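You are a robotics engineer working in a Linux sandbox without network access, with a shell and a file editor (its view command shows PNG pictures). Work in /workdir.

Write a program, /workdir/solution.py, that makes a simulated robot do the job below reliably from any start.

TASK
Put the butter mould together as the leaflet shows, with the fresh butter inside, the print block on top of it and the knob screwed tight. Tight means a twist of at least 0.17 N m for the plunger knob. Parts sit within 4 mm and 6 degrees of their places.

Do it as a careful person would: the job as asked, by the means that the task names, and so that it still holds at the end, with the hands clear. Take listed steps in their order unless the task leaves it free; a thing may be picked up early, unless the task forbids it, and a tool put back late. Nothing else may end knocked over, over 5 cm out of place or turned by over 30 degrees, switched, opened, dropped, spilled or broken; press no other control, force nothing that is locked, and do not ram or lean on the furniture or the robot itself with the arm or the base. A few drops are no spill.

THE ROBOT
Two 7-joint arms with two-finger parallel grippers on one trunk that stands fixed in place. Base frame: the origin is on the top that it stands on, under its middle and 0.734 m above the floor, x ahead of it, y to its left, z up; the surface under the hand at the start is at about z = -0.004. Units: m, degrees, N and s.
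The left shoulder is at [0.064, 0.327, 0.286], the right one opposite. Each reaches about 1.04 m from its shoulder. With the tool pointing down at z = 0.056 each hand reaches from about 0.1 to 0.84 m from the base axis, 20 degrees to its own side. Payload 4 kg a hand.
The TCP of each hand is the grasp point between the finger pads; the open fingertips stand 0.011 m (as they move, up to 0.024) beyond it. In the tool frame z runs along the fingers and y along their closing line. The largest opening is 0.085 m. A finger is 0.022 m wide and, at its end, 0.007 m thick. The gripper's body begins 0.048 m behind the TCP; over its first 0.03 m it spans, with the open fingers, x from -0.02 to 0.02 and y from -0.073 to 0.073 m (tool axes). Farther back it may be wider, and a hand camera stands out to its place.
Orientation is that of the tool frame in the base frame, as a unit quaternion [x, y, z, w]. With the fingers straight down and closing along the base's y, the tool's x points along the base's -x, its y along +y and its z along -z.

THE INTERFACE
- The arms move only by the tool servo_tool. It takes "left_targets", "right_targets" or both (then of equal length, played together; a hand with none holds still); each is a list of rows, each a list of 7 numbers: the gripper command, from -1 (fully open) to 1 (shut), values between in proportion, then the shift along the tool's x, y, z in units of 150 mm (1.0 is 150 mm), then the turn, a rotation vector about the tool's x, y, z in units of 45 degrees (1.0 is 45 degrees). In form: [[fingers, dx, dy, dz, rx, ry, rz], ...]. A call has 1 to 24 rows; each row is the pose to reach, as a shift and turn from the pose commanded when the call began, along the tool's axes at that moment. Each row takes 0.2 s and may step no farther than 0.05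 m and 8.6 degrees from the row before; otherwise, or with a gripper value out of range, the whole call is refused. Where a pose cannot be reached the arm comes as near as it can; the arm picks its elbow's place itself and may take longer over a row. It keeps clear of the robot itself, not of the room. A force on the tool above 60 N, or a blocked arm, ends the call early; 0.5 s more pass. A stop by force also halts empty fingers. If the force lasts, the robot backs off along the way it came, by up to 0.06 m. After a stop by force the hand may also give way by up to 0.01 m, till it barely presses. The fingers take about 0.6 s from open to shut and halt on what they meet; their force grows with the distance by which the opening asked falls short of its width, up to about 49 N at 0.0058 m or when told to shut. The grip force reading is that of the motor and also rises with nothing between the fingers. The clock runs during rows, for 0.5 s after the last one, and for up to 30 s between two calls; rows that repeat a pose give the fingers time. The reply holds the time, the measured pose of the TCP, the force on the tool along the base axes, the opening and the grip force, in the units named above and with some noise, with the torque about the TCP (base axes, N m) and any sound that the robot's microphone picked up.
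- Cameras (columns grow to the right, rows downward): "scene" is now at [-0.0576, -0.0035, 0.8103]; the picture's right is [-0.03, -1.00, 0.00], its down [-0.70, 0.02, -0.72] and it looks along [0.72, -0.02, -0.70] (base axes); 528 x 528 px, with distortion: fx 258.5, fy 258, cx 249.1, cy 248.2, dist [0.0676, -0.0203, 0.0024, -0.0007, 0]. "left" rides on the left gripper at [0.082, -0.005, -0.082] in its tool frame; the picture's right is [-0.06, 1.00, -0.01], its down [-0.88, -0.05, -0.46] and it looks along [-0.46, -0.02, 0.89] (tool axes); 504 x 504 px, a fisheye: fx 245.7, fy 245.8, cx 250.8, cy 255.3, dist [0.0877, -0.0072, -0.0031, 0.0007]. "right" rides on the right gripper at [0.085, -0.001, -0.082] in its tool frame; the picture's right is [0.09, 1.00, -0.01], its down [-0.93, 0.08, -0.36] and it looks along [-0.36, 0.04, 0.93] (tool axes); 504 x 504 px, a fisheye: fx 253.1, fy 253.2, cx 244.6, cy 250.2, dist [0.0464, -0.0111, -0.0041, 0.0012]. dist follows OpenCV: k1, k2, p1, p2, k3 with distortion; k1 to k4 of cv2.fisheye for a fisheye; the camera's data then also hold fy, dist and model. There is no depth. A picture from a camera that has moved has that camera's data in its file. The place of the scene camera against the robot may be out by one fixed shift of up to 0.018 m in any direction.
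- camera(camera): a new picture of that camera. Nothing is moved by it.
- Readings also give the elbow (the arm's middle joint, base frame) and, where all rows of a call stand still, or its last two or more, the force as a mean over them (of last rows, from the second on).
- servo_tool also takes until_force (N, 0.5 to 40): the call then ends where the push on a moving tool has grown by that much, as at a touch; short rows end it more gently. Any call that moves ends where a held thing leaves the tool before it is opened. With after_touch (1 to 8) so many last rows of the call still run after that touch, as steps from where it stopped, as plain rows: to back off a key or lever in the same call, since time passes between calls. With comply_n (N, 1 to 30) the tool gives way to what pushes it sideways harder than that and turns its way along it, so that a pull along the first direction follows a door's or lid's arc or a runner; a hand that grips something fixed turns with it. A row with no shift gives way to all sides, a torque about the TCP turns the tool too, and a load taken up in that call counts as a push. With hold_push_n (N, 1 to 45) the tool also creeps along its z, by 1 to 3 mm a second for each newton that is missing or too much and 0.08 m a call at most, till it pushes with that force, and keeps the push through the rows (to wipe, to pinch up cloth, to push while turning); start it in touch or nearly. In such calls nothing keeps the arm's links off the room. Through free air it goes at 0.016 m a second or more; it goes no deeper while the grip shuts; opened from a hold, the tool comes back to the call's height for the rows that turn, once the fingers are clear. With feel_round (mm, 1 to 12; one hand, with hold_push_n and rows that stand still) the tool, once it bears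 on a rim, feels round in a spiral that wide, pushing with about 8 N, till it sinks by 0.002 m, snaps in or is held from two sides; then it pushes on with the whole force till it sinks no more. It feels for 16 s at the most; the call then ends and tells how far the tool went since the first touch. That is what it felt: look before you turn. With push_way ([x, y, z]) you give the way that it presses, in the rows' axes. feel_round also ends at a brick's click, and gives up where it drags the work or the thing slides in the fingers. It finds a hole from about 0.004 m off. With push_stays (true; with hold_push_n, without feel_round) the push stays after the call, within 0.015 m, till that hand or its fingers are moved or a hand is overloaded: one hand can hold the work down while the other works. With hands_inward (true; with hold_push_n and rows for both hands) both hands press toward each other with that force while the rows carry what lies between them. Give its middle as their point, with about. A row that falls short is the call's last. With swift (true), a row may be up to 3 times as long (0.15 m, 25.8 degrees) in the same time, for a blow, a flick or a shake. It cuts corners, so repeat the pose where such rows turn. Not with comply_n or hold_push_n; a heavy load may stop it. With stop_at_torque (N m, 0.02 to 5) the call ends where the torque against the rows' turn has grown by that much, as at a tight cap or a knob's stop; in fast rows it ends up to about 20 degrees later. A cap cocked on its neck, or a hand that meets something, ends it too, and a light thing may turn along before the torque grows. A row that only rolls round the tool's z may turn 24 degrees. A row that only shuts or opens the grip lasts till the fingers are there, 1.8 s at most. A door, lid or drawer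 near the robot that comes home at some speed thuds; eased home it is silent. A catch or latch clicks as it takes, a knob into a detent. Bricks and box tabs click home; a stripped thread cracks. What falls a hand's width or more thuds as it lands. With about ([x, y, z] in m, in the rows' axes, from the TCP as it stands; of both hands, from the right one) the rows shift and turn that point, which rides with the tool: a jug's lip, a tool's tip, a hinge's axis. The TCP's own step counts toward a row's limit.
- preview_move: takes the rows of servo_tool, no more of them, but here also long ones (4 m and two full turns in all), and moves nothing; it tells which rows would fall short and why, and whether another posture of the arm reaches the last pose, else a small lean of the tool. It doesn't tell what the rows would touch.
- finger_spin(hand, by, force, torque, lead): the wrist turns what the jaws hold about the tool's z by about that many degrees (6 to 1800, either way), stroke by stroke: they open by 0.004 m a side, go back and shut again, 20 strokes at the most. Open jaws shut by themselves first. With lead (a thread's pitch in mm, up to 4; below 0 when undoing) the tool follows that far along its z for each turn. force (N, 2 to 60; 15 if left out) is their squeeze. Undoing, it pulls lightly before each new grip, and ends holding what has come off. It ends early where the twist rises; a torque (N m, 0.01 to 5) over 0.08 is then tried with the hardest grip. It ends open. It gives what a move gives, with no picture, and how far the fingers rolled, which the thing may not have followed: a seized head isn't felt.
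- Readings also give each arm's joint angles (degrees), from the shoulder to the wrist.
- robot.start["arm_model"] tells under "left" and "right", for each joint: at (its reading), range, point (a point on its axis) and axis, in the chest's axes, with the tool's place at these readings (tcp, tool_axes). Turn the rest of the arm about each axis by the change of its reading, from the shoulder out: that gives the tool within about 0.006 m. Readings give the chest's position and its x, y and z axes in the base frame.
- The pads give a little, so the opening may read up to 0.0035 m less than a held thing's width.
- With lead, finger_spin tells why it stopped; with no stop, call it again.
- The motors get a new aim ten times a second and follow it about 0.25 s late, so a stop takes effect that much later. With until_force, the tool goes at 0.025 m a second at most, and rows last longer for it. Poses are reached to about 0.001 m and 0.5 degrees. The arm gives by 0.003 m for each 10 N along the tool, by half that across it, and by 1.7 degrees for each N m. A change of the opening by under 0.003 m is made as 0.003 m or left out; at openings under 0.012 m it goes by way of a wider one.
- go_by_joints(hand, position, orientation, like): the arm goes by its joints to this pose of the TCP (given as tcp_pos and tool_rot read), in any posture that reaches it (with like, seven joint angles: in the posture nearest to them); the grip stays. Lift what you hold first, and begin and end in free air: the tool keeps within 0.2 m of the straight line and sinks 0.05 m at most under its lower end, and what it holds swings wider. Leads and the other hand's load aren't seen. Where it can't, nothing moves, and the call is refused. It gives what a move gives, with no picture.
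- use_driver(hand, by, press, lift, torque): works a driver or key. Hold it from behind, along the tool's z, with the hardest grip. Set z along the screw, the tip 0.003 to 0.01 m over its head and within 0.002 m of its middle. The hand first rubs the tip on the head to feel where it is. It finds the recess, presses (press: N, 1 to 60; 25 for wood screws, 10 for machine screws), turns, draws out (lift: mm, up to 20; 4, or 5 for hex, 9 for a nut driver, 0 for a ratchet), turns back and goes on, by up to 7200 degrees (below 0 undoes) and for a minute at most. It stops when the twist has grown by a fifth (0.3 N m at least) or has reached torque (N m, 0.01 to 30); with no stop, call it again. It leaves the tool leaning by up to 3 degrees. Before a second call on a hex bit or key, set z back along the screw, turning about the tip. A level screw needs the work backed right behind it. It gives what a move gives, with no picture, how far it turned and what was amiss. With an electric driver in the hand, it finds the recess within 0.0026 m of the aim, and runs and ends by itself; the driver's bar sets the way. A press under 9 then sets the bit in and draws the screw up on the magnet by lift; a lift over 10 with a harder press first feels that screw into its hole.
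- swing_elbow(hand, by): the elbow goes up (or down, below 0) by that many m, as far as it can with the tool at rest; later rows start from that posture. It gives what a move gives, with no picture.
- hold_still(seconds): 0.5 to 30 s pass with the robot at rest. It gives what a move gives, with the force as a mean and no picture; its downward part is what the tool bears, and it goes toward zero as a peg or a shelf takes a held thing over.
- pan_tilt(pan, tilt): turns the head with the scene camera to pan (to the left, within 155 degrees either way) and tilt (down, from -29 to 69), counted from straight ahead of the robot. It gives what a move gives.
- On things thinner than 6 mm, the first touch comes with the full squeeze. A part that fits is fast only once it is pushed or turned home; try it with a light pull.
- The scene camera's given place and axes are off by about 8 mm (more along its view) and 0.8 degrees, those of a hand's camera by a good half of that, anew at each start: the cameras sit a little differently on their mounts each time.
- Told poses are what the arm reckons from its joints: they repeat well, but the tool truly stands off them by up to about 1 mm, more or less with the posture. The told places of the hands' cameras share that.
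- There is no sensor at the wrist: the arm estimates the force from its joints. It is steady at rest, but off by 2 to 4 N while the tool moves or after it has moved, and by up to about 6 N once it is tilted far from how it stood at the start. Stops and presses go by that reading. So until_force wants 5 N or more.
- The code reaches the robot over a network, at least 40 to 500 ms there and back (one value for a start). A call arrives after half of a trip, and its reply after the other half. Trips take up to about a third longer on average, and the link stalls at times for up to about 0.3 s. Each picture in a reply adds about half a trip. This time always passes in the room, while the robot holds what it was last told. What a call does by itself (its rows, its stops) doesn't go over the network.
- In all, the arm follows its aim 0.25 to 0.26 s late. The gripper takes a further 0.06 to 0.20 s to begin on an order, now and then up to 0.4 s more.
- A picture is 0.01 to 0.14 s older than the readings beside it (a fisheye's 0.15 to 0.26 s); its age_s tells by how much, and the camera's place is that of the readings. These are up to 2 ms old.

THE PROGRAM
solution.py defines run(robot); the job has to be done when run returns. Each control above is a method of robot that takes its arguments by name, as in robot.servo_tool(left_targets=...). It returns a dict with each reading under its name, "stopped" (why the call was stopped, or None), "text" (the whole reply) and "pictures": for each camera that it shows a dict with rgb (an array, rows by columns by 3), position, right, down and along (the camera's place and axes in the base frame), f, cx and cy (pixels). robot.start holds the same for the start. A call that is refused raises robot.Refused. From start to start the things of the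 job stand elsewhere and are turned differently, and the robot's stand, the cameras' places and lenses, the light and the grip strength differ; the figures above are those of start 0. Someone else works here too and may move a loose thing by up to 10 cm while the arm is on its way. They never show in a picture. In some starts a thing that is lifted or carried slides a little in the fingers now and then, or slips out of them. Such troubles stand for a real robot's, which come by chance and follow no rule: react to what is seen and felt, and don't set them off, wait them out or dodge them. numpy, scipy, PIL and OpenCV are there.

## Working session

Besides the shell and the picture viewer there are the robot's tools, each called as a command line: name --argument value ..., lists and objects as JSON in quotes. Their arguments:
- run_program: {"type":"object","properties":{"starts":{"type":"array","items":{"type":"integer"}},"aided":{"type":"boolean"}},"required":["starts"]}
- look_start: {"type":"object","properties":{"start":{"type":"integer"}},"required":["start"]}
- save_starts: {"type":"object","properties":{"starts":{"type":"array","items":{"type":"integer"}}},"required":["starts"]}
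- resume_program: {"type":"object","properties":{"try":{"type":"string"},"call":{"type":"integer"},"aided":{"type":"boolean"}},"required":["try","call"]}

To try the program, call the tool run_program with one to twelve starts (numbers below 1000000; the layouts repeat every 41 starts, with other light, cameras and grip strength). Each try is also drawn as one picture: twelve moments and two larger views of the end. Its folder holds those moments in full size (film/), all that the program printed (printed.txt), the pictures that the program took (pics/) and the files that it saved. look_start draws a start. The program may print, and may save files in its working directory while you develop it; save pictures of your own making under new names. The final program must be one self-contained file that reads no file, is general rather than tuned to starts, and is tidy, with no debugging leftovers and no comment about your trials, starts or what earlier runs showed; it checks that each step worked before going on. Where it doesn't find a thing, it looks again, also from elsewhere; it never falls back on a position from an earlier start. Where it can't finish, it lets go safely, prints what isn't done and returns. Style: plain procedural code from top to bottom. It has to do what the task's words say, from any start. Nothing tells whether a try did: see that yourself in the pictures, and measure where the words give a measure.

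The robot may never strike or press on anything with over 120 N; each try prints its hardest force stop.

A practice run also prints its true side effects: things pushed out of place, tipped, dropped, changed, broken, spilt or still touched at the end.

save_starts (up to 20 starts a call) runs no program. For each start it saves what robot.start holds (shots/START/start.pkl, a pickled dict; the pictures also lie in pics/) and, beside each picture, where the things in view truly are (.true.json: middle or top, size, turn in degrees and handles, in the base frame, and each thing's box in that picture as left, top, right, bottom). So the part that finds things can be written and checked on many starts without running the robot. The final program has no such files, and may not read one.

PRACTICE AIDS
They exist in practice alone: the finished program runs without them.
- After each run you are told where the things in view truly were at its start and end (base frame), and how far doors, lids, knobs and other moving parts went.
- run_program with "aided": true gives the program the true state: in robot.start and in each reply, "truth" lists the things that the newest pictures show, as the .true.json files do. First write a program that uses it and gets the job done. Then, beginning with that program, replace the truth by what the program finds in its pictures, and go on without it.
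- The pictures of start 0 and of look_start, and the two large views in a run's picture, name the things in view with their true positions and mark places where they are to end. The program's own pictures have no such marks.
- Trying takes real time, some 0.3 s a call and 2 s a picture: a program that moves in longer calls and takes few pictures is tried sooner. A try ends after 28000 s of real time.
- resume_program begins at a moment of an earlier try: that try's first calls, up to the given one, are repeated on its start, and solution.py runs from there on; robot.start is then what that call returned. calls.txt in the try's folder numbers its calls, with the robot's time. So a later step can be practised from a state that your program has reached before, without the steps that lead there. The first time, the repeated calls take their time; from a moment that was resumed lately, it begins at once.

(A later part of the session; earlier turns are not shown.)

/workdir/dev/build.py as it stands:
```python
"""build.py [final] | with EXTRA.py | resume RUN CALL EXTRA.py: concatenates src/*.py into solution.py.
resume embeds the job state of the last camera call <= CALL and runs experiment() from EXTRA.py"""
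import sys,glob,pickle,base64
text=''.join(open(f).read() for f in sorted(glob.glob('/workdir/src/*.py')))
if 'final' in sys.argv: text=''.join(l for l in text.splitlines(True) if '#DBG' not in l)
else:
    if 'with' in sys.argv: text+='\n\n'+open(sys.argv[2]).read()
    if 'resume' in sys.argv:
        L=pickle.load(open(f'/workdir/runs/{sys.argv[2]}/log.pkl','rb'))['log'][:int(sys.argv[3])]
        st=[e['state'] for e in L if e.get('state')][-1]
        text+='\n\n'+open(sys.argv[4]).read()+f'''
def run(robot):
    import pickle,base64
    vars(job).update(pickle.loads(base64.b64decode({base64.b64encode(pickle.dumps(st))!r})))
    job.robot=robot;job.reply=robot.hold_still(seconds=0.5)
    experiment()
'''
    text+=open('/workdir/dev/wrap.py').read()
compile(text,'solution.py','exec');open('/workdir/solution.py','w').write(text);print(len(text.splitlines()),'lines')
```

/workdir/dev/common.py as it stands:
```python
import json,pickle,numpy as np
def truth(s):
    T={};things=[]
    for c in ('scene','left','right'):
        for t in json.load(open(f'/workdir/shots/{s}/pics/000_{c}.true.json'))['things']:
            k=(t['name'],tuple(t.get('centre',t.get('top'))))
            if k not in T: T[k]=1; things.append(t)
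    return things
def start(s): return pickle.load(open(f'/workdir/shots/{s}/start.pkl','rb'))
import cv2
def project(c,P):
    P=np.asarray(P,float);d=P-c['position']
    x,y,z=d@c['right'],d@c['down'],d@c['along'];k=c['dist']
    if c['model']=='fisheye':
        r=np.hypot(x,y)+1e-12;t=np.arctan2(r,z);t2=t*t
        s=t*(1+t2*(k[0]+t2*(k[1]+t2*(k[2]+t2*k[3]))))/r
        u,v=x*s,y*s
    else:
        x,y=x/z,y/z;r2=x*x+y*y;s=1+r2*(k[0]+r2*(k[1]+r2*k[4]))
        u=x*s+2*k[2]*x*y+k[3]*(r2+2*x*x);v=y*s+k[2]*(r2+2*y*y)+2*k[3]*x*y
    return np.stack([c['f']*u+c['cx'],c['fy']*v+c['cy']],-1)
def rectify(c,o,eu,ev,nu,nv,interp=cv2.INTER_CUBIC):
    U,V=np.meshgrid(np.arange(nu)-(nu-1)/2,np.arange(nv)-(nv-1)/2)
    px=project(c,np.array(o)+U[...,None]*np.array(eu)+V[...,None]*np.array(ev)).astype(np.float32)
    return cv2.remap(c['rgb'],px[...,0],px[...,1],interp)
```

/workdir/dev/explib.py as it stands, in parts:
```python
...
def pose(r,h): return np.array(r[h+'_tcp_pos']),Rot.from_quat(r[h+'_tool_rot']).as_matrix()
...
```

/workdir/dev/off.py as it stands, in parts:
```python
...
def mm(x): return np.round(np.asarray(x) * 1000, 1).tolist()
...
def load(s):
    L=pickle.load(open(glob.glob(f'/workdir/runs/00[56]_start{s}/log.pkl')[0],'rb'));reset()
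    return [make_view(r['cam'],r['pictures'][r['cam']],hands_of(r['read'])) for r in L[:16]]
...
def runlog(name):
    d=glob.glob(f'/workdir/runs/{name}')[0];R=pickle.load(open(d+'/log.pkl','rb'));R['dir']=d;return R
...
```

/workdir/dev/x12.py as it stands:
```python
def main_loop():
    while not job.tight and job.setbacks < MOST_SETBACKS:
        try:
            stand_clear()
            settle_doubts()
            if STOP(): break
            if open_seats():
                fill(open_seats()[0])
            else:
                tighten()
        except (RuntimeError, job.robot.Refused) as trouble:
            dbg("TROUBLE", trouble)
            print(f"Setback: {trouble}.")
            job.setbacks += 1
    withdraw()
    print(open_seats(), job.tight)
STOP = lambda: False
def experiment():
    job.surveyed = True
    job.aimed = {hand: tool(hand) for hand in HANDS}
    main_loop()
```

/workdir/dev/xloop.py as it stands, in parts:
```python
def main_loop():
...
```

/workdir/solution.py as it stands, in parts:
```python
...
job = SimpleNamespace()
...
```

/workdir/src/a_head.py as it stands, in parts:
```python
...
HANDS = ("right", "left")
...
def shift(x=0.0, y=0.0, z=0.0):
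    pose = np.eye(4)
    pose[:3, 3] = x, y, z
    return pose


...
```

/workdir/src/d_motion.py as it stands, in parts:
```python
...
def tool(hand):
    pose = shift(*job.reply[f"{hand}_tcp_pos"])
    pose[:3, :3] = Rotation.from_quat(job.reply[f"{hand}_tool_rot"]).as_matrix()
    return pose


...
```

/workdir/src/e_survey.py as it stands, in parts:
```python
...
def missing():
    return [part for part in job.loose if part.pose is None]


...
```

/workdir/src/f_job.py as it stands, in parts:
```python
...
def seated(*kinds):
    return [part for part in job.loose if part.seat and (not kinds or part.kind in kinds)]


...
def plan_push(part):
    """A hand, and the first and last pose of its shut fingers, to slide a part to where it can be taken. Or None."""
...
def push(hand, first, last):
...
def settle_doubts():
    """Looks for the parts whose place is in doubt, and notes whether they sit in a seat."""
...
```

```bash
cd /workdir && python3 - <<'EOF'
p='dev/build.py';t=open(p).read()
t=t.replace("""        st=[e['state'] for e in L if e.get('state')][-1]
""","""        st=[e['state'] for e in L if e.get('state')][-1]
        if 'endstate' in sys.argv: st=pickle.load(open(f'/workdir/runs/{sys.argv[2]}/log.pkl','rb'))['end']
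""");open(p,'w').write(t)
EOF
cd dev; cat > t42.py <<'EOF'
from off import *
for s in (41,42,43,46,52,53,71,77):
    R=runlog(f'036_start{s}');T0=[t for t in R['start']['truth'] if 'base' in t['name']][0]
    Ts=[t for e in R['log'] for t in e.get('reply',{}).get('truth',[]) if 'base' in t['name']]
    st=R['end'];print(s,T0['centre'],T0['yaw'],Ts[-1]['centre'],Ts[-1]['yaw'],mm(st['base'].pose[:3,3]),st['scale'],[p.pose is not None for p in st['loose']],len(R['log']))
EOF
python3 t42.py; cat ../runs/037_start77/printed.txt
```

```text
41 [0.431, 0.012, 0.023] 85.0 [0.431, 0.012, 0.023] 85.0 [430.6, 12.2, 7.2] 0.9949669529090255 [True, True, True, True, True, True, True, True, True] 85
42 [0.472, -0.028, 0.018] 92.0 [0.525, -0.066, 0.018] 93.0 [471.7, -28.0, 2.6] 0.9645001049837058 [True, True, True, True, True, True, True, True, True] 85
43 [0.49, 0.007, 0.019] 83.0 [0.449, 0.045, 0.019] 84.0 [491.1, 6.5, 4.0] 0.9765567310884069 [True, True, True, True, True, True, True, True, True] 85
46 [0.397, 0.038, 0.02] 51.0 [0.397, 0.038, 0.02] 51.0 [396.8, 38.0, 3.9] 1.0025186519354943 [True, True, True, True, True, True, True, True, True] 85
52 [0.414, 0.066, 0.018] 46.0 [0.414, 0.066, 0.018] 46.0 [414.5, 65.9, 3.4] 0.9363084571419725 [True, True, True, True, True, True, True, True, True] 85
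53 [0.478, -0.038, 0.023] 94.0 [0.478, -0.039, 0.023] 94.0 [477.7, -38.5, 7.7] 0.9699269400117454 [True, False, True, True, True, True, True, True, True] 85
71 [0.448, 0.034, 0.019] 43.0 [0.448, 0.034, 0.019] 43.0 [447.5, 32.9, 3.1] 0.9972112196971852 [True, True, True, True, True, True, True, True, True] 87
77 [0.406, 0.115, 0.023] 96.0 [0.37, 0.055, 0.023] 96.0 [406.6, 114.7, 7.9] 0.9947560918525848 [True, True, True, True, True, True, True, True, True] 85
Setback: the side doesn't sit in its place.
Setback: the side doesn't sit in its place.
Setback: the side doesn't sit in its place.
Setback: the side doesn't sit in its place.
Setback: the side doesn't sit in its place.
Setback: the side doesn't sit in its place.
Setback: the side doesn't sit in its place.
Setback: the side doesn't sit in its place.
Setback: the side doesn't sit in its place.
Setback: the side doesn't sit in its place.
[('side', 0, 33, 18, 180), ('end', -55, 0, 30, 90), ('end', 55, 0, 30, 90), ('yoke', -75, 0, 61, 90), ('yoke', 75, 0, 61, 90), ('butter', 0, 0, 30, 0), ('print block', 0, 0, 70, 0), ('knob', 0, 0, 98, 0)] False
cpu 447 calls 1240
```

```bash
cd /workdir && cat > dev/build2.py <<'EOF'
"build2.py EXTRA.py RUN:CALL[:end] ...: like resume, with several states; the one whose clock is nearest is used"
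import sys,glob,pickle,base64
text=''.join(open(f).read() for f in sorted(glob.glob('/workdir/src/*.py')))+'\n\n'+open(sys.argv[1]).read()
S=[]
for a in sys.argv[2:]:
    run,call,*end=a.split(':');R=pickle.load(open(f'/workdir/runs/{run}/log.pkl','rb'));L=R['log'][:int(call)]
    st=R['end'] if end else [e['state'] for e in L if e.get('state')][-1]
    S.append(([e['reply']['clock'] for e in L if 'clock' in e.get('reply',{})][-1],st))
print([s[0] for s in S])
text+=f'''
def run(robot):
    import pickle,base64
    job.robot=robot;job.reply=robot.hold_still(seconds=0.5)
    vars(job).update(min(pickle.loads(base64.b64decode({base64.b64encode(pickle.dumps(S))!r})),key=lambda s:abs(s[0]+1-job.reply["clock"]))[1])
    experiment()
'''+open('/workdir/dev/wrap.py').read()
compile(text,'solution.py','exec');open('/workdir/solution.py','w').write(text)
EOF
python3 dev/build2.py dev/x12.py 036_start43:85:end 036_start77:85:end 036_start42:85:end
```

```text
[213.0, 231.1, 234.6]
```

resume_program --try "036_start43" --call 85 --aided true

```text
start 43: the program ran to its end; ended at 214 s after 1 calls; force stops 0; side effects: none; picture: runs/040_start43/film.png
truly, at the start (base frame, m): mould base middle [0.49, 0.007, 0.019], turned 83.0 degrees; long mould side middle [0.42, -0.25, 0.037], turned 83.0 degrees; short mould end middle [0.53, -0.194, 0.031], turned 83.0 degrees; yoke middle [0.489, -0.268, 0.019], turned -82.0 degrees; long mould side middle [0.483, 0.273, 0.037], turned 83.0 degrees; short mould end middle [0.576, 0.193, 0.031], turned -97.0 degrees; yoke middle [0.549, 0.344, 0.019], turned 4.0 degrees; block of fresh butter middle [0.635, -0.075, 0.024], turned -61.0 degrees; print block middle [0.676, 0.105, 0.024], turned 53.0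 degrees; plunger knob middle [0.685, 0.198, 0.022], turned -90.0 degrees; butter mould leaflet middle [0.233, 0.005, 0.125], turned 86.0 degrees; black work board middle [0.548, 0.0, 0.004], turned 83.0 degrees
truly, at the end (base frame, m): mould base middle [0.449, 0.045, 0.019], turned 84.0 degrees; long mould side middle [0.42, -0.25, 0.037], turned 83.0 degrees; short mould end middle [0.53, -0.194, 0.031], turned 83.0 degrees; yoke middle [0.489, -0.268, 0.019], turned -82.0 degrees; long mould side middle [0.483, 0.273, 0.037], turned 83.0 degrees; short mould end middle [0.576, 0.193, 0.031], turned -97.0 degrees; yoke middle [0.549, 0.344, 0.019], turned 4.0 degrees; block of fresh butter middle [0.635, -0.075, 0.024], turned -61.0 degrees; print block middle [0.676, 0.105, 0.024], turned 53.0 degrees; plunger knob middle [0.685, 0.198, 0.022], turned -90.0 degrees
[('side', 0, -33, 18, 0), ('side', 0, 33, 18, 180), ('end', -55, 0, 30, 90), ('end', 55, 0, 30, 90), ('yoke', -75, 0, 61, 90), ('yoke', 75, 0, 61, 90), ('butter', 0, 0, 30, 0), ('print block', 0, 0, 70, 0), ('knob', 0, 0, 98, 0)] False
cpu 0 calls 1
```

resume_program --try "036_start77" --call 85 --aided true

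```text
start 77: the program ran to its end; ended at 232 s after 1 calls; force stops 0; side effects: none; picture: runs/041_start77/film.png
truly, at the start (base frame, m): mould base middle [0.406, 0.115, 0.023], turned 96.0 degrees; long mould side middle [0.394, -0.156, 0.041], turned 96.0 degrees; short mould end middle [0.492, -0.105, 0.035], turned 90.0 degrees; yoke middle [0.602, -0.187, 0.023], turned 152.0 degrees; long mould side middle [0.338, 0.377, 0.041], turned 96.0 degrees; short mould end middle [0.449, 0.319, 0.035], turned -84.0 degrees; yoke middle [0.458, 0.45, 0.023], turned -112.0 degrees; block of fresh butter middle [0.576, 0.21, 0.028], turned 65.0 degrees; print block middle [0.626, -0.051, 0.028], turned -147.0 degrees; plunger knob middle [0.39, 0.341, 0.026], turned 170.0 degrees; butter mould leaflet middle [0.168, 0.051, 0.129], turned 96.0 degrees; black work board middle [0.465, 0.121, 0.008], turned 96.0 degrees
truly, at the end (base frame, m): mould base middle [0.37, 0.055, 0.023], turned 96.0 degrees; long mould side middle [0.394, -0.156, 0.041], turned 96.0 degrees; short mould end middle [0.492, -0.105, 0.035], turned 90.0 degrees; yoke middle [0.602, -0.187, 0.023], turned 152.0 degrees; long mould side middle [0.338, 0.377, 0.041], turned 96.0 degrees; short mould end middle [0.449, 0.319, 0.035], turned -84.0 degrees; yoke middle [0.458, 0.45, 0.023], turned -112.0 degrees; block of fresh butter middle [0.576, 0.21, 0.028], turned 65.0 degrees; print block middle [0.627, -0.051, 0.028], turned -147.0 degrees; plunger knob middle [0.39, 0.341, 0.026], turned 170.0 degrees
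[('side', 0, -33, 18, 0), ('side', 0, 33, 18, 180), ('end', -55, 0, 30, 90), ('end', 55, 0, 30, 90), ('yoke', -75, 0, 61, 90), ('yoke', 75, 0, 61, 90), ('butter', 0, 0, 30, 0), ('print block', 0, 0, 70, 0), ('knob', 0, 0, 98, 0)] False
cpu 0 calls 1
```

```bash
cd /workdir && python3 -c "
import pickle;s=pickle.load(open('runs/036_start43/log.pkl','rb'))['end'];print({k:v for k,v in s.items() if k in('setbacks','tight','surveyed','asked','doubted')})" && sed -i 's/    job.surveyed = True/    job.surveyed, job.setbacks = True, 0/' dev/x12.py && python3 dev/build2.py dev/x12.py 036_start43:85:end 036_start77:85:end 036_start42:85:end
```

```text
{'asked': {'right': 0.085, 'left': 0.085}, 'doubted': [], 'surveyed': True, 'tight': False, 'setbacks': 100}
[213.0, 231.1, 234.6]
```

resume_program --try "036_start43" --call 85 --aided true

```text
start 43: the program ran to its end; ended at 983 s after 366 calls; force stops 0; side effects: none; picture: runs/042_start43/film.png
truly, at the start (base frame, m): mould base middle [0.49, 0.007, 0.019], turned 83.0 degrees; long mould side middle [0.42, -0.25, 0.037], turned 83.0 degrees; short mould end middle [0.53, -0.194, 0.031], turned 83.0 degrees; yoke middle [0.489, -0.268, 0.019], turned -82.0 degrees; long mould side middle [0.483, 0.273, 0.037], turned 83.0 degrees; short mould end middle [0.576, 0.193, 0.031], turned -97.0 degrees; yoke middle [0.549, 0.344, 0.019], turned 4.0 degrees; block of fresh butter middle [0.635, -0.075, 0.024], turned -61.0 degrees; print block middle [0.676, 0.105, 0.024], turned 53.0 degrees; plunger knob middle [0.685, 0.198, 0.022], turned -90.0 degrees; butter mould leaflet middle [0.233, 0.005, 0.125], turned 86.0 degrees; black work board middle [0.548, 0.0, 0.004], turned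 83.0 degrees
truly, at the end (base frame, m): mould base middle [0.45, 0.044, 0.019], turned 84.0 degrees; long mould side middle [0.483, 0.041, 0.054], turned 84.0 degrees; short mould end middle [0.445, -0.009, 0.06], turned 84.0 degrees; yoke middle [0.443, -0.028, 0.08], turned -96.0 degrees; long mould side middle [0.418, 0.048, 0.054], turned -96.0 degrees; short mould end middle [0.456, 0.098, 0.06], turned -96.0 degrees; yoke middle [0.458, 0.117, 0.08], turned 84.0 degrees; print block middle [0.45, 0.044, 0.092], turned -98.0 degrees; plunger knob middle [0.45, 0.044, 0.118], turned -14.0 degrees
Setback: the knob slipped out of the fingers.
[] True
cpu 64 calls 366
```

resume_program --try "036_start77" --call 85 --aided true

```text
start 77: the program ran to its end; ended at 1013 s after 359 calls; force stops 0; side effects: none; picture: runs/043_start77/film.png
truly, at the start (base frame, m): mould base middle [0.406, 0.115, 0.023], turned 96.0 degrees; long mould side middle [0.394, -0.156, 0.041], turned 96.0 degrees; short mould end middle [0.492, -0.105, 0.035], turned 90.0 degrees; yoke middle [0.602, -0.187, 0.023], turned 152.0 degrees; long mould side middle [0.338, 0.377, 0.041], turned 96.0 degrees; short mould end middle [0.449, 0.319, 0.035], turned -84.0 degrees; yoke middle [0.458, 0.45, 0.023], turned -112.0 degrees; block of fresh butter middle [0.576, 0.21, 0.028], turned 65.0 degrees; print block middle [0.626, -0.051, 0.028], turned -147.0 degrees; plunger knob middle [0.39, 0.341, 0.026], turned 170.0 degrees; butter mould leaflet middle [0.168, 0.051, 0.129], turned 96.0 degrees; black work board middle [0.465, 0.121, 0.008], turned 96.0 degrees
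truly, at the end (base frame, m): mould base middle [0.37, 0.054, 0.023], turned 96.0 degrees; long mould side middle [0.403, 0.057, 0.059], turned 96.0 degrees; short mould end middle [0.375, -0.001, 0.065], turned 95.0 degrees; yoke middle [0.378, -0.02, 0.084], turned 96.0 degrees; long mould side middle [0.338, 0.052, 0.059], turned -84.0 degrees; short mould end middle [0.365, 0.109, 0.065], turned -85.0 degrees; yoke middle [0.363, 0.129, 0.084], turned -84.0 degrees; block of fresh butter middle [0.371, 0.054, 0.058], turned -84.0 degrees; print block middle [0.371, 0.053, 0.097], turned -86.0 degrees; plunger knob middle [0.371, 0.053, 0.124], turned 147.0 degrees
[] True
cpu 54 calls 359
```

```bash
cd /workdir && cat runs/031_start64/printed.txt; grep -n "TROUBLE\|examined" runs/031_start64/log.txt | head; awk '/^36[0-9] /,/^37[0-5] /' runs/031_start64/log.txt | head -30 | cut -c1-200; ls runs | grep 03[345]; cat dev/x10.py | head -40
```

```text
Setback: the side slipped out of the fingers.
Setback: the yoke slipped out of the fingers.
Setback: no hand can take the yoke.
Setback: no hand can take the yoke.
Setback: no hand can take the yoke.
Setback: no hand can take the yoke.
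Setback: no hand can take the yoke.
Setback: no hand can take the yoke.
Setback: no hand can take the yoke.
Setback: no hand can take the yoke.
Setback: no hand can take the yoke.
Not done: yoke not in its place, butter not in its place, print block not in its place, knob not in its place, knob not tight.
cpu 192 calls 705
71:    examined end 0.6667 [527.3, -139.1, 36.5] 0.2868
100:    examined end 0.714 [527.3, -139.2, 36.7] 0.2625
118:    TROUBLE the side slipped out of the fingers
141:    examined side 0.8223 [450.4, -213.1, 34.4] 70.83
384:    TROUBLE the yoke slipped out of the fingers
406:    examined yoke 0.7736 [477.0, 188.7, 16.2] 91.46
408:    TROUBLE no hand can take the yoke
428:    examined yoke 0.7634 [476.9, 188.1, 16.8] 91.76
430:    TROUBLE no hand can take the yoke
450:    examined yoke 0.7792 [477.1, 188.1, 17.1] 86.51
360 camera ['left']
361 t710.9 go_by l  p[468.2, 193.6, 146.0] F[-2.0, -0.6, -1.9] w84.8 g0.0 q[18, 27, 0, 104, 0, 49, 12]
363 camera ['left']
364 t719.0 go_by l  p[477.1, 178.7, 145.9] F[-2.1, 0.7, -3.5] w84.8 g0.1 q[21, 28, 2, 101, -1, 50, -108]
366 camera ['left']
    examine yoke [476.9, 188.3, 16.7] 0.77(91) 0.62(1) 0.63(88) 0.50(179)
    examine yoke [477.5, 173.3, 16.5] 0.63(88) 0.48(179) 0.77(91) 0.63(1)
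    examine yoke [475.7, 181.2, 24.8] 0.49(179) 0.75(89) 0.63(1) 0.63(88)
    examined yoke 0.7736 [477.0, 188.7, 16.2] 91.46
    sits ('yoke', 75, 0, 61, 90) [29.8, 56.7, -69.3] d[-32.9, -70.0, -53.9] r[-91.5, 0.6, -0.9]
    TROUBLE no hand can take the yoke
367 t725.9 servo l  p[476.7, 178.3, 190.5] F[-1.2, -1.9, -2.7] w84.8 g0.1
368 t729.3 go_by l  p[445.2, 212.8, 219.9] F[-1.4, -0.6, -2.9] w84.8 g0.0 q[17, 18, 0, 102, 0, 60, -160]
370 camera ['left']
033_start56
034_start56
035_start57
def main_loop():
    while not job.tight and job.setbacks < MOST_SETBACKS:
        try:
            stand_clear()
            settle_doubts()
            if STOP(): break
            if open_seats():
                fill(open_seats()[0])
            else:
                tighten()
        except (RuntimeError, job.robot.Refused) as trouble:
            dbg("TROUBLE", trouble)
            print(f"Setback: {trouble}.")
            job.setbacks += 1
    withdraw()
    print(open_seats(), job.tight)
STOP = lambda: not open_seats()
_nudged = nudged
def nudged(home, attempt):
    hand, part = job.held.hand, job.held.part
    head = moved(inv(tool(hand)) @ part.pose, cores("knob")[0].mean(1))
    return _nudged(home, attempt) @ about(head, turn(Y, BIAS))
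BIAS = 0
def experiment():
    try: place(SEATS[-1])
    except RuntimeError as e: print(e); dbg("TROUBLE", e)
    main_loop()
```

```bash
cd /workdir && (cat dev/xloop.py; cat <<'EOF'
STOP = lambda: len(seated("yoke")) == 2
def experiment():
    job.aimed = {hand: tool(hand) for hand in HANDS}
    job.setbacks = 0
    yoke = missing()[0]
    yoke.pose = shift(0.477, 0.188, 0.01)
    job.doubted = [yoke]
    settle_doubts()
    plan = plan_push(yoke)
    print("plan", plan and (plan[0], mm(plan[1][:3, 3]), mm(plan[2][:3, 3])))
    if plan:
        job.doubted = [yoke]
        push(*plan)
    main_loop()
EOF
) > dev/x14.py && python3 dev/build2.py dev/x14.py 031_start64:366
```

```text
[720.1]
```

```bash
cd /workdir && ls runs | tail -4 && grep -n "def experiment" -A12 solution.py | cut -c1-160 && grep -n "close_views(knob)" src/f_job.py
```

```text
040_start43
041_start77
042_start43
043_start77
1826:def experiment():
1827-    job.aimed = {hand: tool(hand) for hand in HANDS}
1828-    job.setbacks = 0
1829-    yoke = missing()[0]
1830-    yoke.pose = shift(0.477, 0.188, 0.01)
1831-    job.doubted = [yoke]
1832-    settle_doubts()
1833-    plan = plan_push(yoke)
1834-    print("plan", plan and (plan[0], mm(plan[1][:3, 3]), mm(plan[2][:3, 3])))
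1835-    if plan:
1836-        job.doubted = [yoke]
1837-        push(*plan)
1838-    main_loop()
537:    views = look(*HANDS) + close_views(knob)
```

resume_program --try "031_start64" --call 366 --aided true

```text
start 64: the program ran to its end; ended at 939 s after 107 calls; force stops 0; side effects: none; picture: runs/044_start64/film.png
truly, at the start (base frame, m): mould base middle [0.452, 0.057, 0.024], turned 93.0 degrees; long mould side middle [0.427, -0.215, 0.042], turned 93.0 degrees; short mould end middle [0.528, -0.139, 0.036], turned -87.0 degrees; yoke middle [0.511, -0.236, 0.024], turned 27.0 degrees; long mould side middle [0.397, 0.323, 0.042], turned 93.0 degrees; short mould end middle [0.505, 0.26, 0.036], turned -87.0 degrees; yoke middle [0.47, 0.399, 0.024], turned 162.0 degrees; block of fresh butter middle [0.65, -0.141, 0.029], turned 8.0 degrees; print block middle [0.676, 0.073, 0.029], turned -28.0 degrees; plunger knob middle [0.63, 0.275, 0.027], turned -89.0 degrees; butter mould leaflet middle [0.199, 0.057, 0.13], turned 94.0 degrees; black work board middle [0.511, 0.06, 0.009], turned 93.0 degrees
truly, at the end (base frame, m): mould base middle [0.452, 0.057, 0.024], turned 93.0 degrees; long mould side middle [0.484, 0.059, 0.06], turned 93.0 degrees; short mould end middle [0.455, 0.003, 0.066], turned -87.0 degrees; yoke middle [0.456, -0.018, 0.086], turned 93.0 degrees; long mould side middle [0.419, 0.056, 0.06], turned -87.0 degrees; short mould end middle [0.449, 0.113, 0.066], turned -87.0 degrees; yoke middle [0.447, 0.132, 0.086], turned 94.0 degrees; block of fresh butter middle [0.65, -0.141, 0.029], turned 8.0 degrees; print block middle [0.676, 0.073, 0.029], turned -28.0 degrees; plunger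 knob middle [0.63, 0.275, 0.027], turned -89.0 degrees
plan ('left', [406.2, 185.4, 38.2], [456.1, 187.4, 38.2])
[('butter', 0, 0, 30, 0), ('print block', 0, 0, 70, 0), ('knob', 0, 0, 98, 0)] False
cpu 26 calls 107
```

```bash
cd /workdir && grep -v "camera" runs/044_start64/log.txt | sed -n 10,60p | cut -c1-190
```

```text
    examine yoke [476.9, 188.4, 16.3] 0.76(92) 0.61(5) 0.60(87) 0.54(167)
    examine yoke [477.3, 173.4, 16.3] 0.61(87) 0.54(168) 0.76(92) 0.61(5)
    examine yoke [478.1, 180.3, 25.6] 0.50(173) 0.76(92) 0.54(6) 0.62(87)
    examined yoke 0.7643 [477.2, 188.3, 16.6] 92.15
    sits ('yoke', 75, 0, 61, 90) [30.0, 56.2, -68.9] d[-33.1, -69.6, -53.3] r[-92.1, 0.8, -0.3]
24 t787.4 go_by l  p[406.4, 185.3, 190.2] F[-1.5, 0.2, -1.3] w84.8 g0.0 q[20, 17, -3, 110, 1, 53, 64]
25 t788.8 servo l  p[406.3, 185.5, 189.8] F[-1.7, -0.7, -1.2] w0.0 g37.8
26 t790.2 servo l  p[406.1, 185.2, 77.5] F[-2.3, -1.1, -1.5] w0.0 g37.6
27 t793.0 servo l {'until_force': 8} p[405.9, 185.2, 37.8] F[-0.5, -2.1, -2.6] w0.0 g37.1
28 t796.3 servo l {'until_force': 8} p[456.1, 187.1, 38.4] F[-2.3, 0.3, -1.3] w0.0 g37.4
29 t797.3 servo l  p[456.0, 187.2, 38.1] F[-2.9, -0.1, -1.2] w10.0 g0.0
30 t798.9 servo l  p[456.7, 187.4, 78.1] F[-1.8, -0.3, -2.1] w10.0 g0.0
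31 t800.3 servo l  p[456.7, 187.4, 77.8] F[-1.7, -0.3, -1.9] w84.8 g0.0
32 t802.1 servo l  p[455.9, 187.9, 190.8] F[0.4, -1.0, -2.0] w84.8 g0.1
33 t803.8 go_by l  p[464.8, 149.9, 219.6] F[-1.0, -2.0, -2.3] w84.8 g0.1 q[22, 23, -2, 94, 1, 63, 84]
36 t810.1 go_by l  p[515.4, 175.5, 219.7] F[-2.0, -1.4, 0.0] w84.8 g0.1 q[18, 28, 0, 87, 0, 66, 0]
39 t816.4 go_by l  p[489.5, 226.1, 219.7] F[0.2, -0.2, -2.8] w84.8 g0.0 q[15, 23, 2, 95, -1, 62, -84]
42 t822.6 go_by l  p[439.2, 201.5, 220.0] F[-3.1, -0.1, -2.0] w84.8 g0.0 q[46, 20, 37, 103, -13, 61, -166]
    seek yoke [477.2, 188.3, 16.6] 0.82[0.529 0.189 0.016] 0.82[0.529 0.189 0.017] 0.65[0.53  0.174 0.017]
45 t832.8 go_by l  p[538.8, 186.2, 145.9] F[-1.7, -1.1, -2.2] w84.8 g0.0 q[39, 38, 36, 90, -25, 60, -159]
48 t839.8 go_by l  p[521.9, 182.2, 146.3] F[-2.3, -0.7, -2.1] w84.8 g0.1 q[19, 33, 2, 93, -2, 54, -60]
51 t848.0 go_by l  p[526.8, 199.2, 146.0] F[-1.3, -0.9, -1.2] w84.8 g0.1 q[14, 33, -2, 93, 2, 54, 60]
    examine yoke [529.3, 189.0, 16.5] 0.71(86) 0.69(4) 0.62(90) 0.55(169)
    examine yoke [529.5, 174.1, 16.7] 0.63(90) 0.55(170) 0.76(88) 0.67(3)
    examine yoke [542.5, 174.2, 17.3] 0.48(94) 0.57(5) 0.49(85) 0.48(169)
    examined yoke 0.7199 [529.3, 188.5, 16.6] 86.75
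    sits ('yoke', 75, 0, 61, 90) [82.1, 56.5, -68.8] d[-85.3, -67.1, -54.7] r[-86.7, 1.6, -1.0]
    pick yoke left cost 0.39 [529.3, 188.5, 16.6] d[-0.0, -21.1, 22.5] r[0.0, 127.3, 127.3] 0.03899
54 t855.7 go_by l  p[529.8, 182.4, 189.8] F[-1.9, 0.1, -3.1] w84.8 g0.0 q[16, 30, 1, 89, -4, 60, -14]
    track yoke *0.73 d[-0.1, -0.0, -0.2] r[0.0, 0.3, -0.0] | 0.73 
57 t858.4 servo l  p[529.6, 184.6, 77.5] F[-1.8, 0.3, -2.0] w84.8 g0.1
    track yoke *0.80 d[-0.1, 0.0, 0.1] r[-0.0, 0.1, -0.0] | 0.79 
60 t861.0 servo l  p[529.8, 183.7, 68.0] F[-1.4, -0.1, -1.9] w39.2 g0.0
61 t863.2 servo l {'until_force': 8} p[528.9, 181.9, 37.6] F[-1.2, -1.9, -3.7] w39.2 g0.0
62 t864.3 servo l  p[528.9, 182.0, 37.6] F[-1.2, -1.9, -3.8] w18.4 g0.0
63 t865.3 servo l  p[529.1, 182.0, 38.6] F[-0.4, -1.0, -2.2] w16.4 g18.1
    grip yoke 15 16.4 18.1
64 t866.6 servo l  p[529.4, 181.8, 58.2] F[-3.0, -1.5, -2.0] w16.4 g17.7
65 t868.6 servo l  p[528.9, 182.0, 190.1] F[-0.7, -2.0, -3.8] w16.4 g17.7
    handover yoke cost 4.20 d[38.4, 0.0, 46.4] r[-0.0, -156.0, -0.0]
66 t872.2 go_by l  p[572.9, 20.8, 244.2] F[-1.7, -1.1, -2.6] w16.4 g18.4 q[10, 37, 0, 84, -51, 62, -8]
67 t875.5 go_by r  p[547.7, -77.0, 312.2] F[-0.3, -1.3, 2.8] w85.2 g0.1 q[4, 28, 0, 85, -48, 71, 14]
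    track yoke *0.67 d[0.3, 0.3, 0.1] r[-0.0, -0.0, -1.4] | 0.69 
    track yoke *0.67 d[0.3, 0.3, 0.1] r[-0.0, -0.0, -1.4] | 0.69 
71 t881.3 servo r  p[547.2, -44.8, 280.6] F[-0.1, -2.5, 4.0] w28.4 g0.0
    track yoke *0.72 d[-0.1, 0.6, -0.1] r[-0.0, -0.0, 0.9] | 0.72 
75 t885.8 servo r {'until_force': 8} p[546.5, -21.1, 255.1] F[0.1, -3.4, 4.1] w28.4 g0.0
76 t886.8 servo r  p[547.6, -21.3, 255.1] F[-2.4, -2.9, 3.1] w17.6 g0.1
77 t888.0 servo r  p[547.6, -21.6, 254.8] F[-1.5, -1.6, 4.3] w14.4 g17.6
    grip yoke 14 14.4 17.6
78 t889.0 servo l  p[572.9, 20.9, 244.2] F[-2.1, -1.6, -2.1] w25.2 g0.1
```

```bash
cd /workdir && python3 dev/build.py final && (python3 -m pyflakes solution.py 2>&1 | head; true) && awk 'length>120{print FILENAME": "FNR": "length}' solution.py | wc -l && awk 'length>120{print FNR": "$0}' solution.py; grep -n "dbg\|mm(\|delta(\|open(\|pickle\|truth" solution.py; python3 - <<'EOF'
import ast,re
t=open('/workdir/solution.py').read();m=ast.parse(t)
names=[]
for n in m.body:
    if isinstance(n,ast.FunctionDef): names.append(n.name)
    elif isinstance(n,ast.Assign):
        names+=[x.id for tg in n.targets for x in ast.walk(tg) if isinstance(x,ast.Name)]
    elif isinstance(n,(ast.Import,ast.ImportFrom)): names+=[a.asname or a.name for a in n.names]
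loads=[x.id for x in ast.walk(m) if isinstance(x,ast.Name) and isinstance(x.ctx,ast.Load)]
print('unused',[n for n in names if n not in loads])
for f in ast.walk(m):
    if isinstance(f,ast.FunctionDef):
        st={x.id for x in ast.walk(f) if isinstance(x,ast.Name) and isinstance(x.ctx,ast.Store)}|{a.arg for a in f.args.args}
        ld={x.id for x in ast.walk(f) if isinstance(x,ast.Name) and isinstance(x.ctx,ast.Load)}
        if st-ld-{'_'}: print(f.name,st-ld-{'_'})
        sh=st&set(names)
        if sh: print('shadow',f.name,sh)
EOF
```

```text
1785 lines
python3.13: No module named pyflakes
12
522:     "knob": [turn(Z, yaw) @ turn(X, tilt) for tilt in range(0, 181, 45) for yaw in range(0, 360, 45 if tilt % 180 else 360)],
551:         across = cv2.GaussianBlur(turned[..., 0] * float(c * c - s * s) + turned[..., 1] * float(2 * c * s), (3, 3), 0.6)
612:             seen = in_sight(view, stud, others(block)) & ~hidden(stud, camera_pose(view)[:3, 3], pose, cores(block.kind))
694:         turns = Rotation.from_quat(random.normal(size=(len(spots), 4)) * (1 if rest is None else (0, 0, 1, 1))).as_matrix()
703:         new_turns = turns @ Rotation.from_rotvec(2 * cell * steps[:, 3:] / np.sqrt(sides @ sides - sides ** 2)).as_matrix()
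908:     free = job.leaflet.pose is not None and gap_to_boxes(moved(inv(job.leaflet.pose), line), solid("leaflet")).min() > 0.1
952:     centres = [shift(*point[:2]) @ turn(Z, bearing * np.sign(SHOULDER[hand][1])) for bearing in (60, 45, 75, 90, 30, 105)]
993:         part.pose = shift(*moved(part.pose, 0.7 * size(part.kind)[2] * Z)[:2], level) @ turn(Z, heading(part.pose[:, 0]))
1125:     near = [part for part in [guess, job.base, *job.loose] if part.pose is not None and norm(middle(part) - middle(guess)) < 0.25]
1322:     homes = sorted((seat_pose(seat) @ turn(Z, yaw) @ grip_pose for yaw in yaws), key=lambda home: reach_cost(hand, home))
1580:     yaws = [heading(axis) + turned for turned in (0, 180, 15, -15, 165, 195) for axis in lying.T[:3] if abs(axis[2]) < 0.7]
1587:                 or not all(is_clear(shift(z=0.003) @ step @ lying, solid(part.kind), others(part), -0.002) for step in steps)):
1325:        if reach_cost(hand, home) < np.inf and can_open(highest, width, part):
1330:def can_open(pose, width, part):
1424:    while not can_open(shift(z=stop) @ home, width, part):
1508:    spot = next((spot for spot in spots if can_open(spot, job.held.width, part)), spots[0])
unused ['run']
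shadow sharp_edges {'place'}
shadow finger_reach {'opening'}
shadow hand_boxes {'opening'}
shadow in_sight {'opening'}
shadow edge_equations {'nudged'}
shadow find_leaflet {'place'}
shadow base_views {'place'}
shadow finds_around {'place'}
shadow seek {'place'}
shadow nearest_turn {'place'}
shadow sits {'place'}
```

```bash
cd /workdir; ls shots | wc -l
```

```text
40
```

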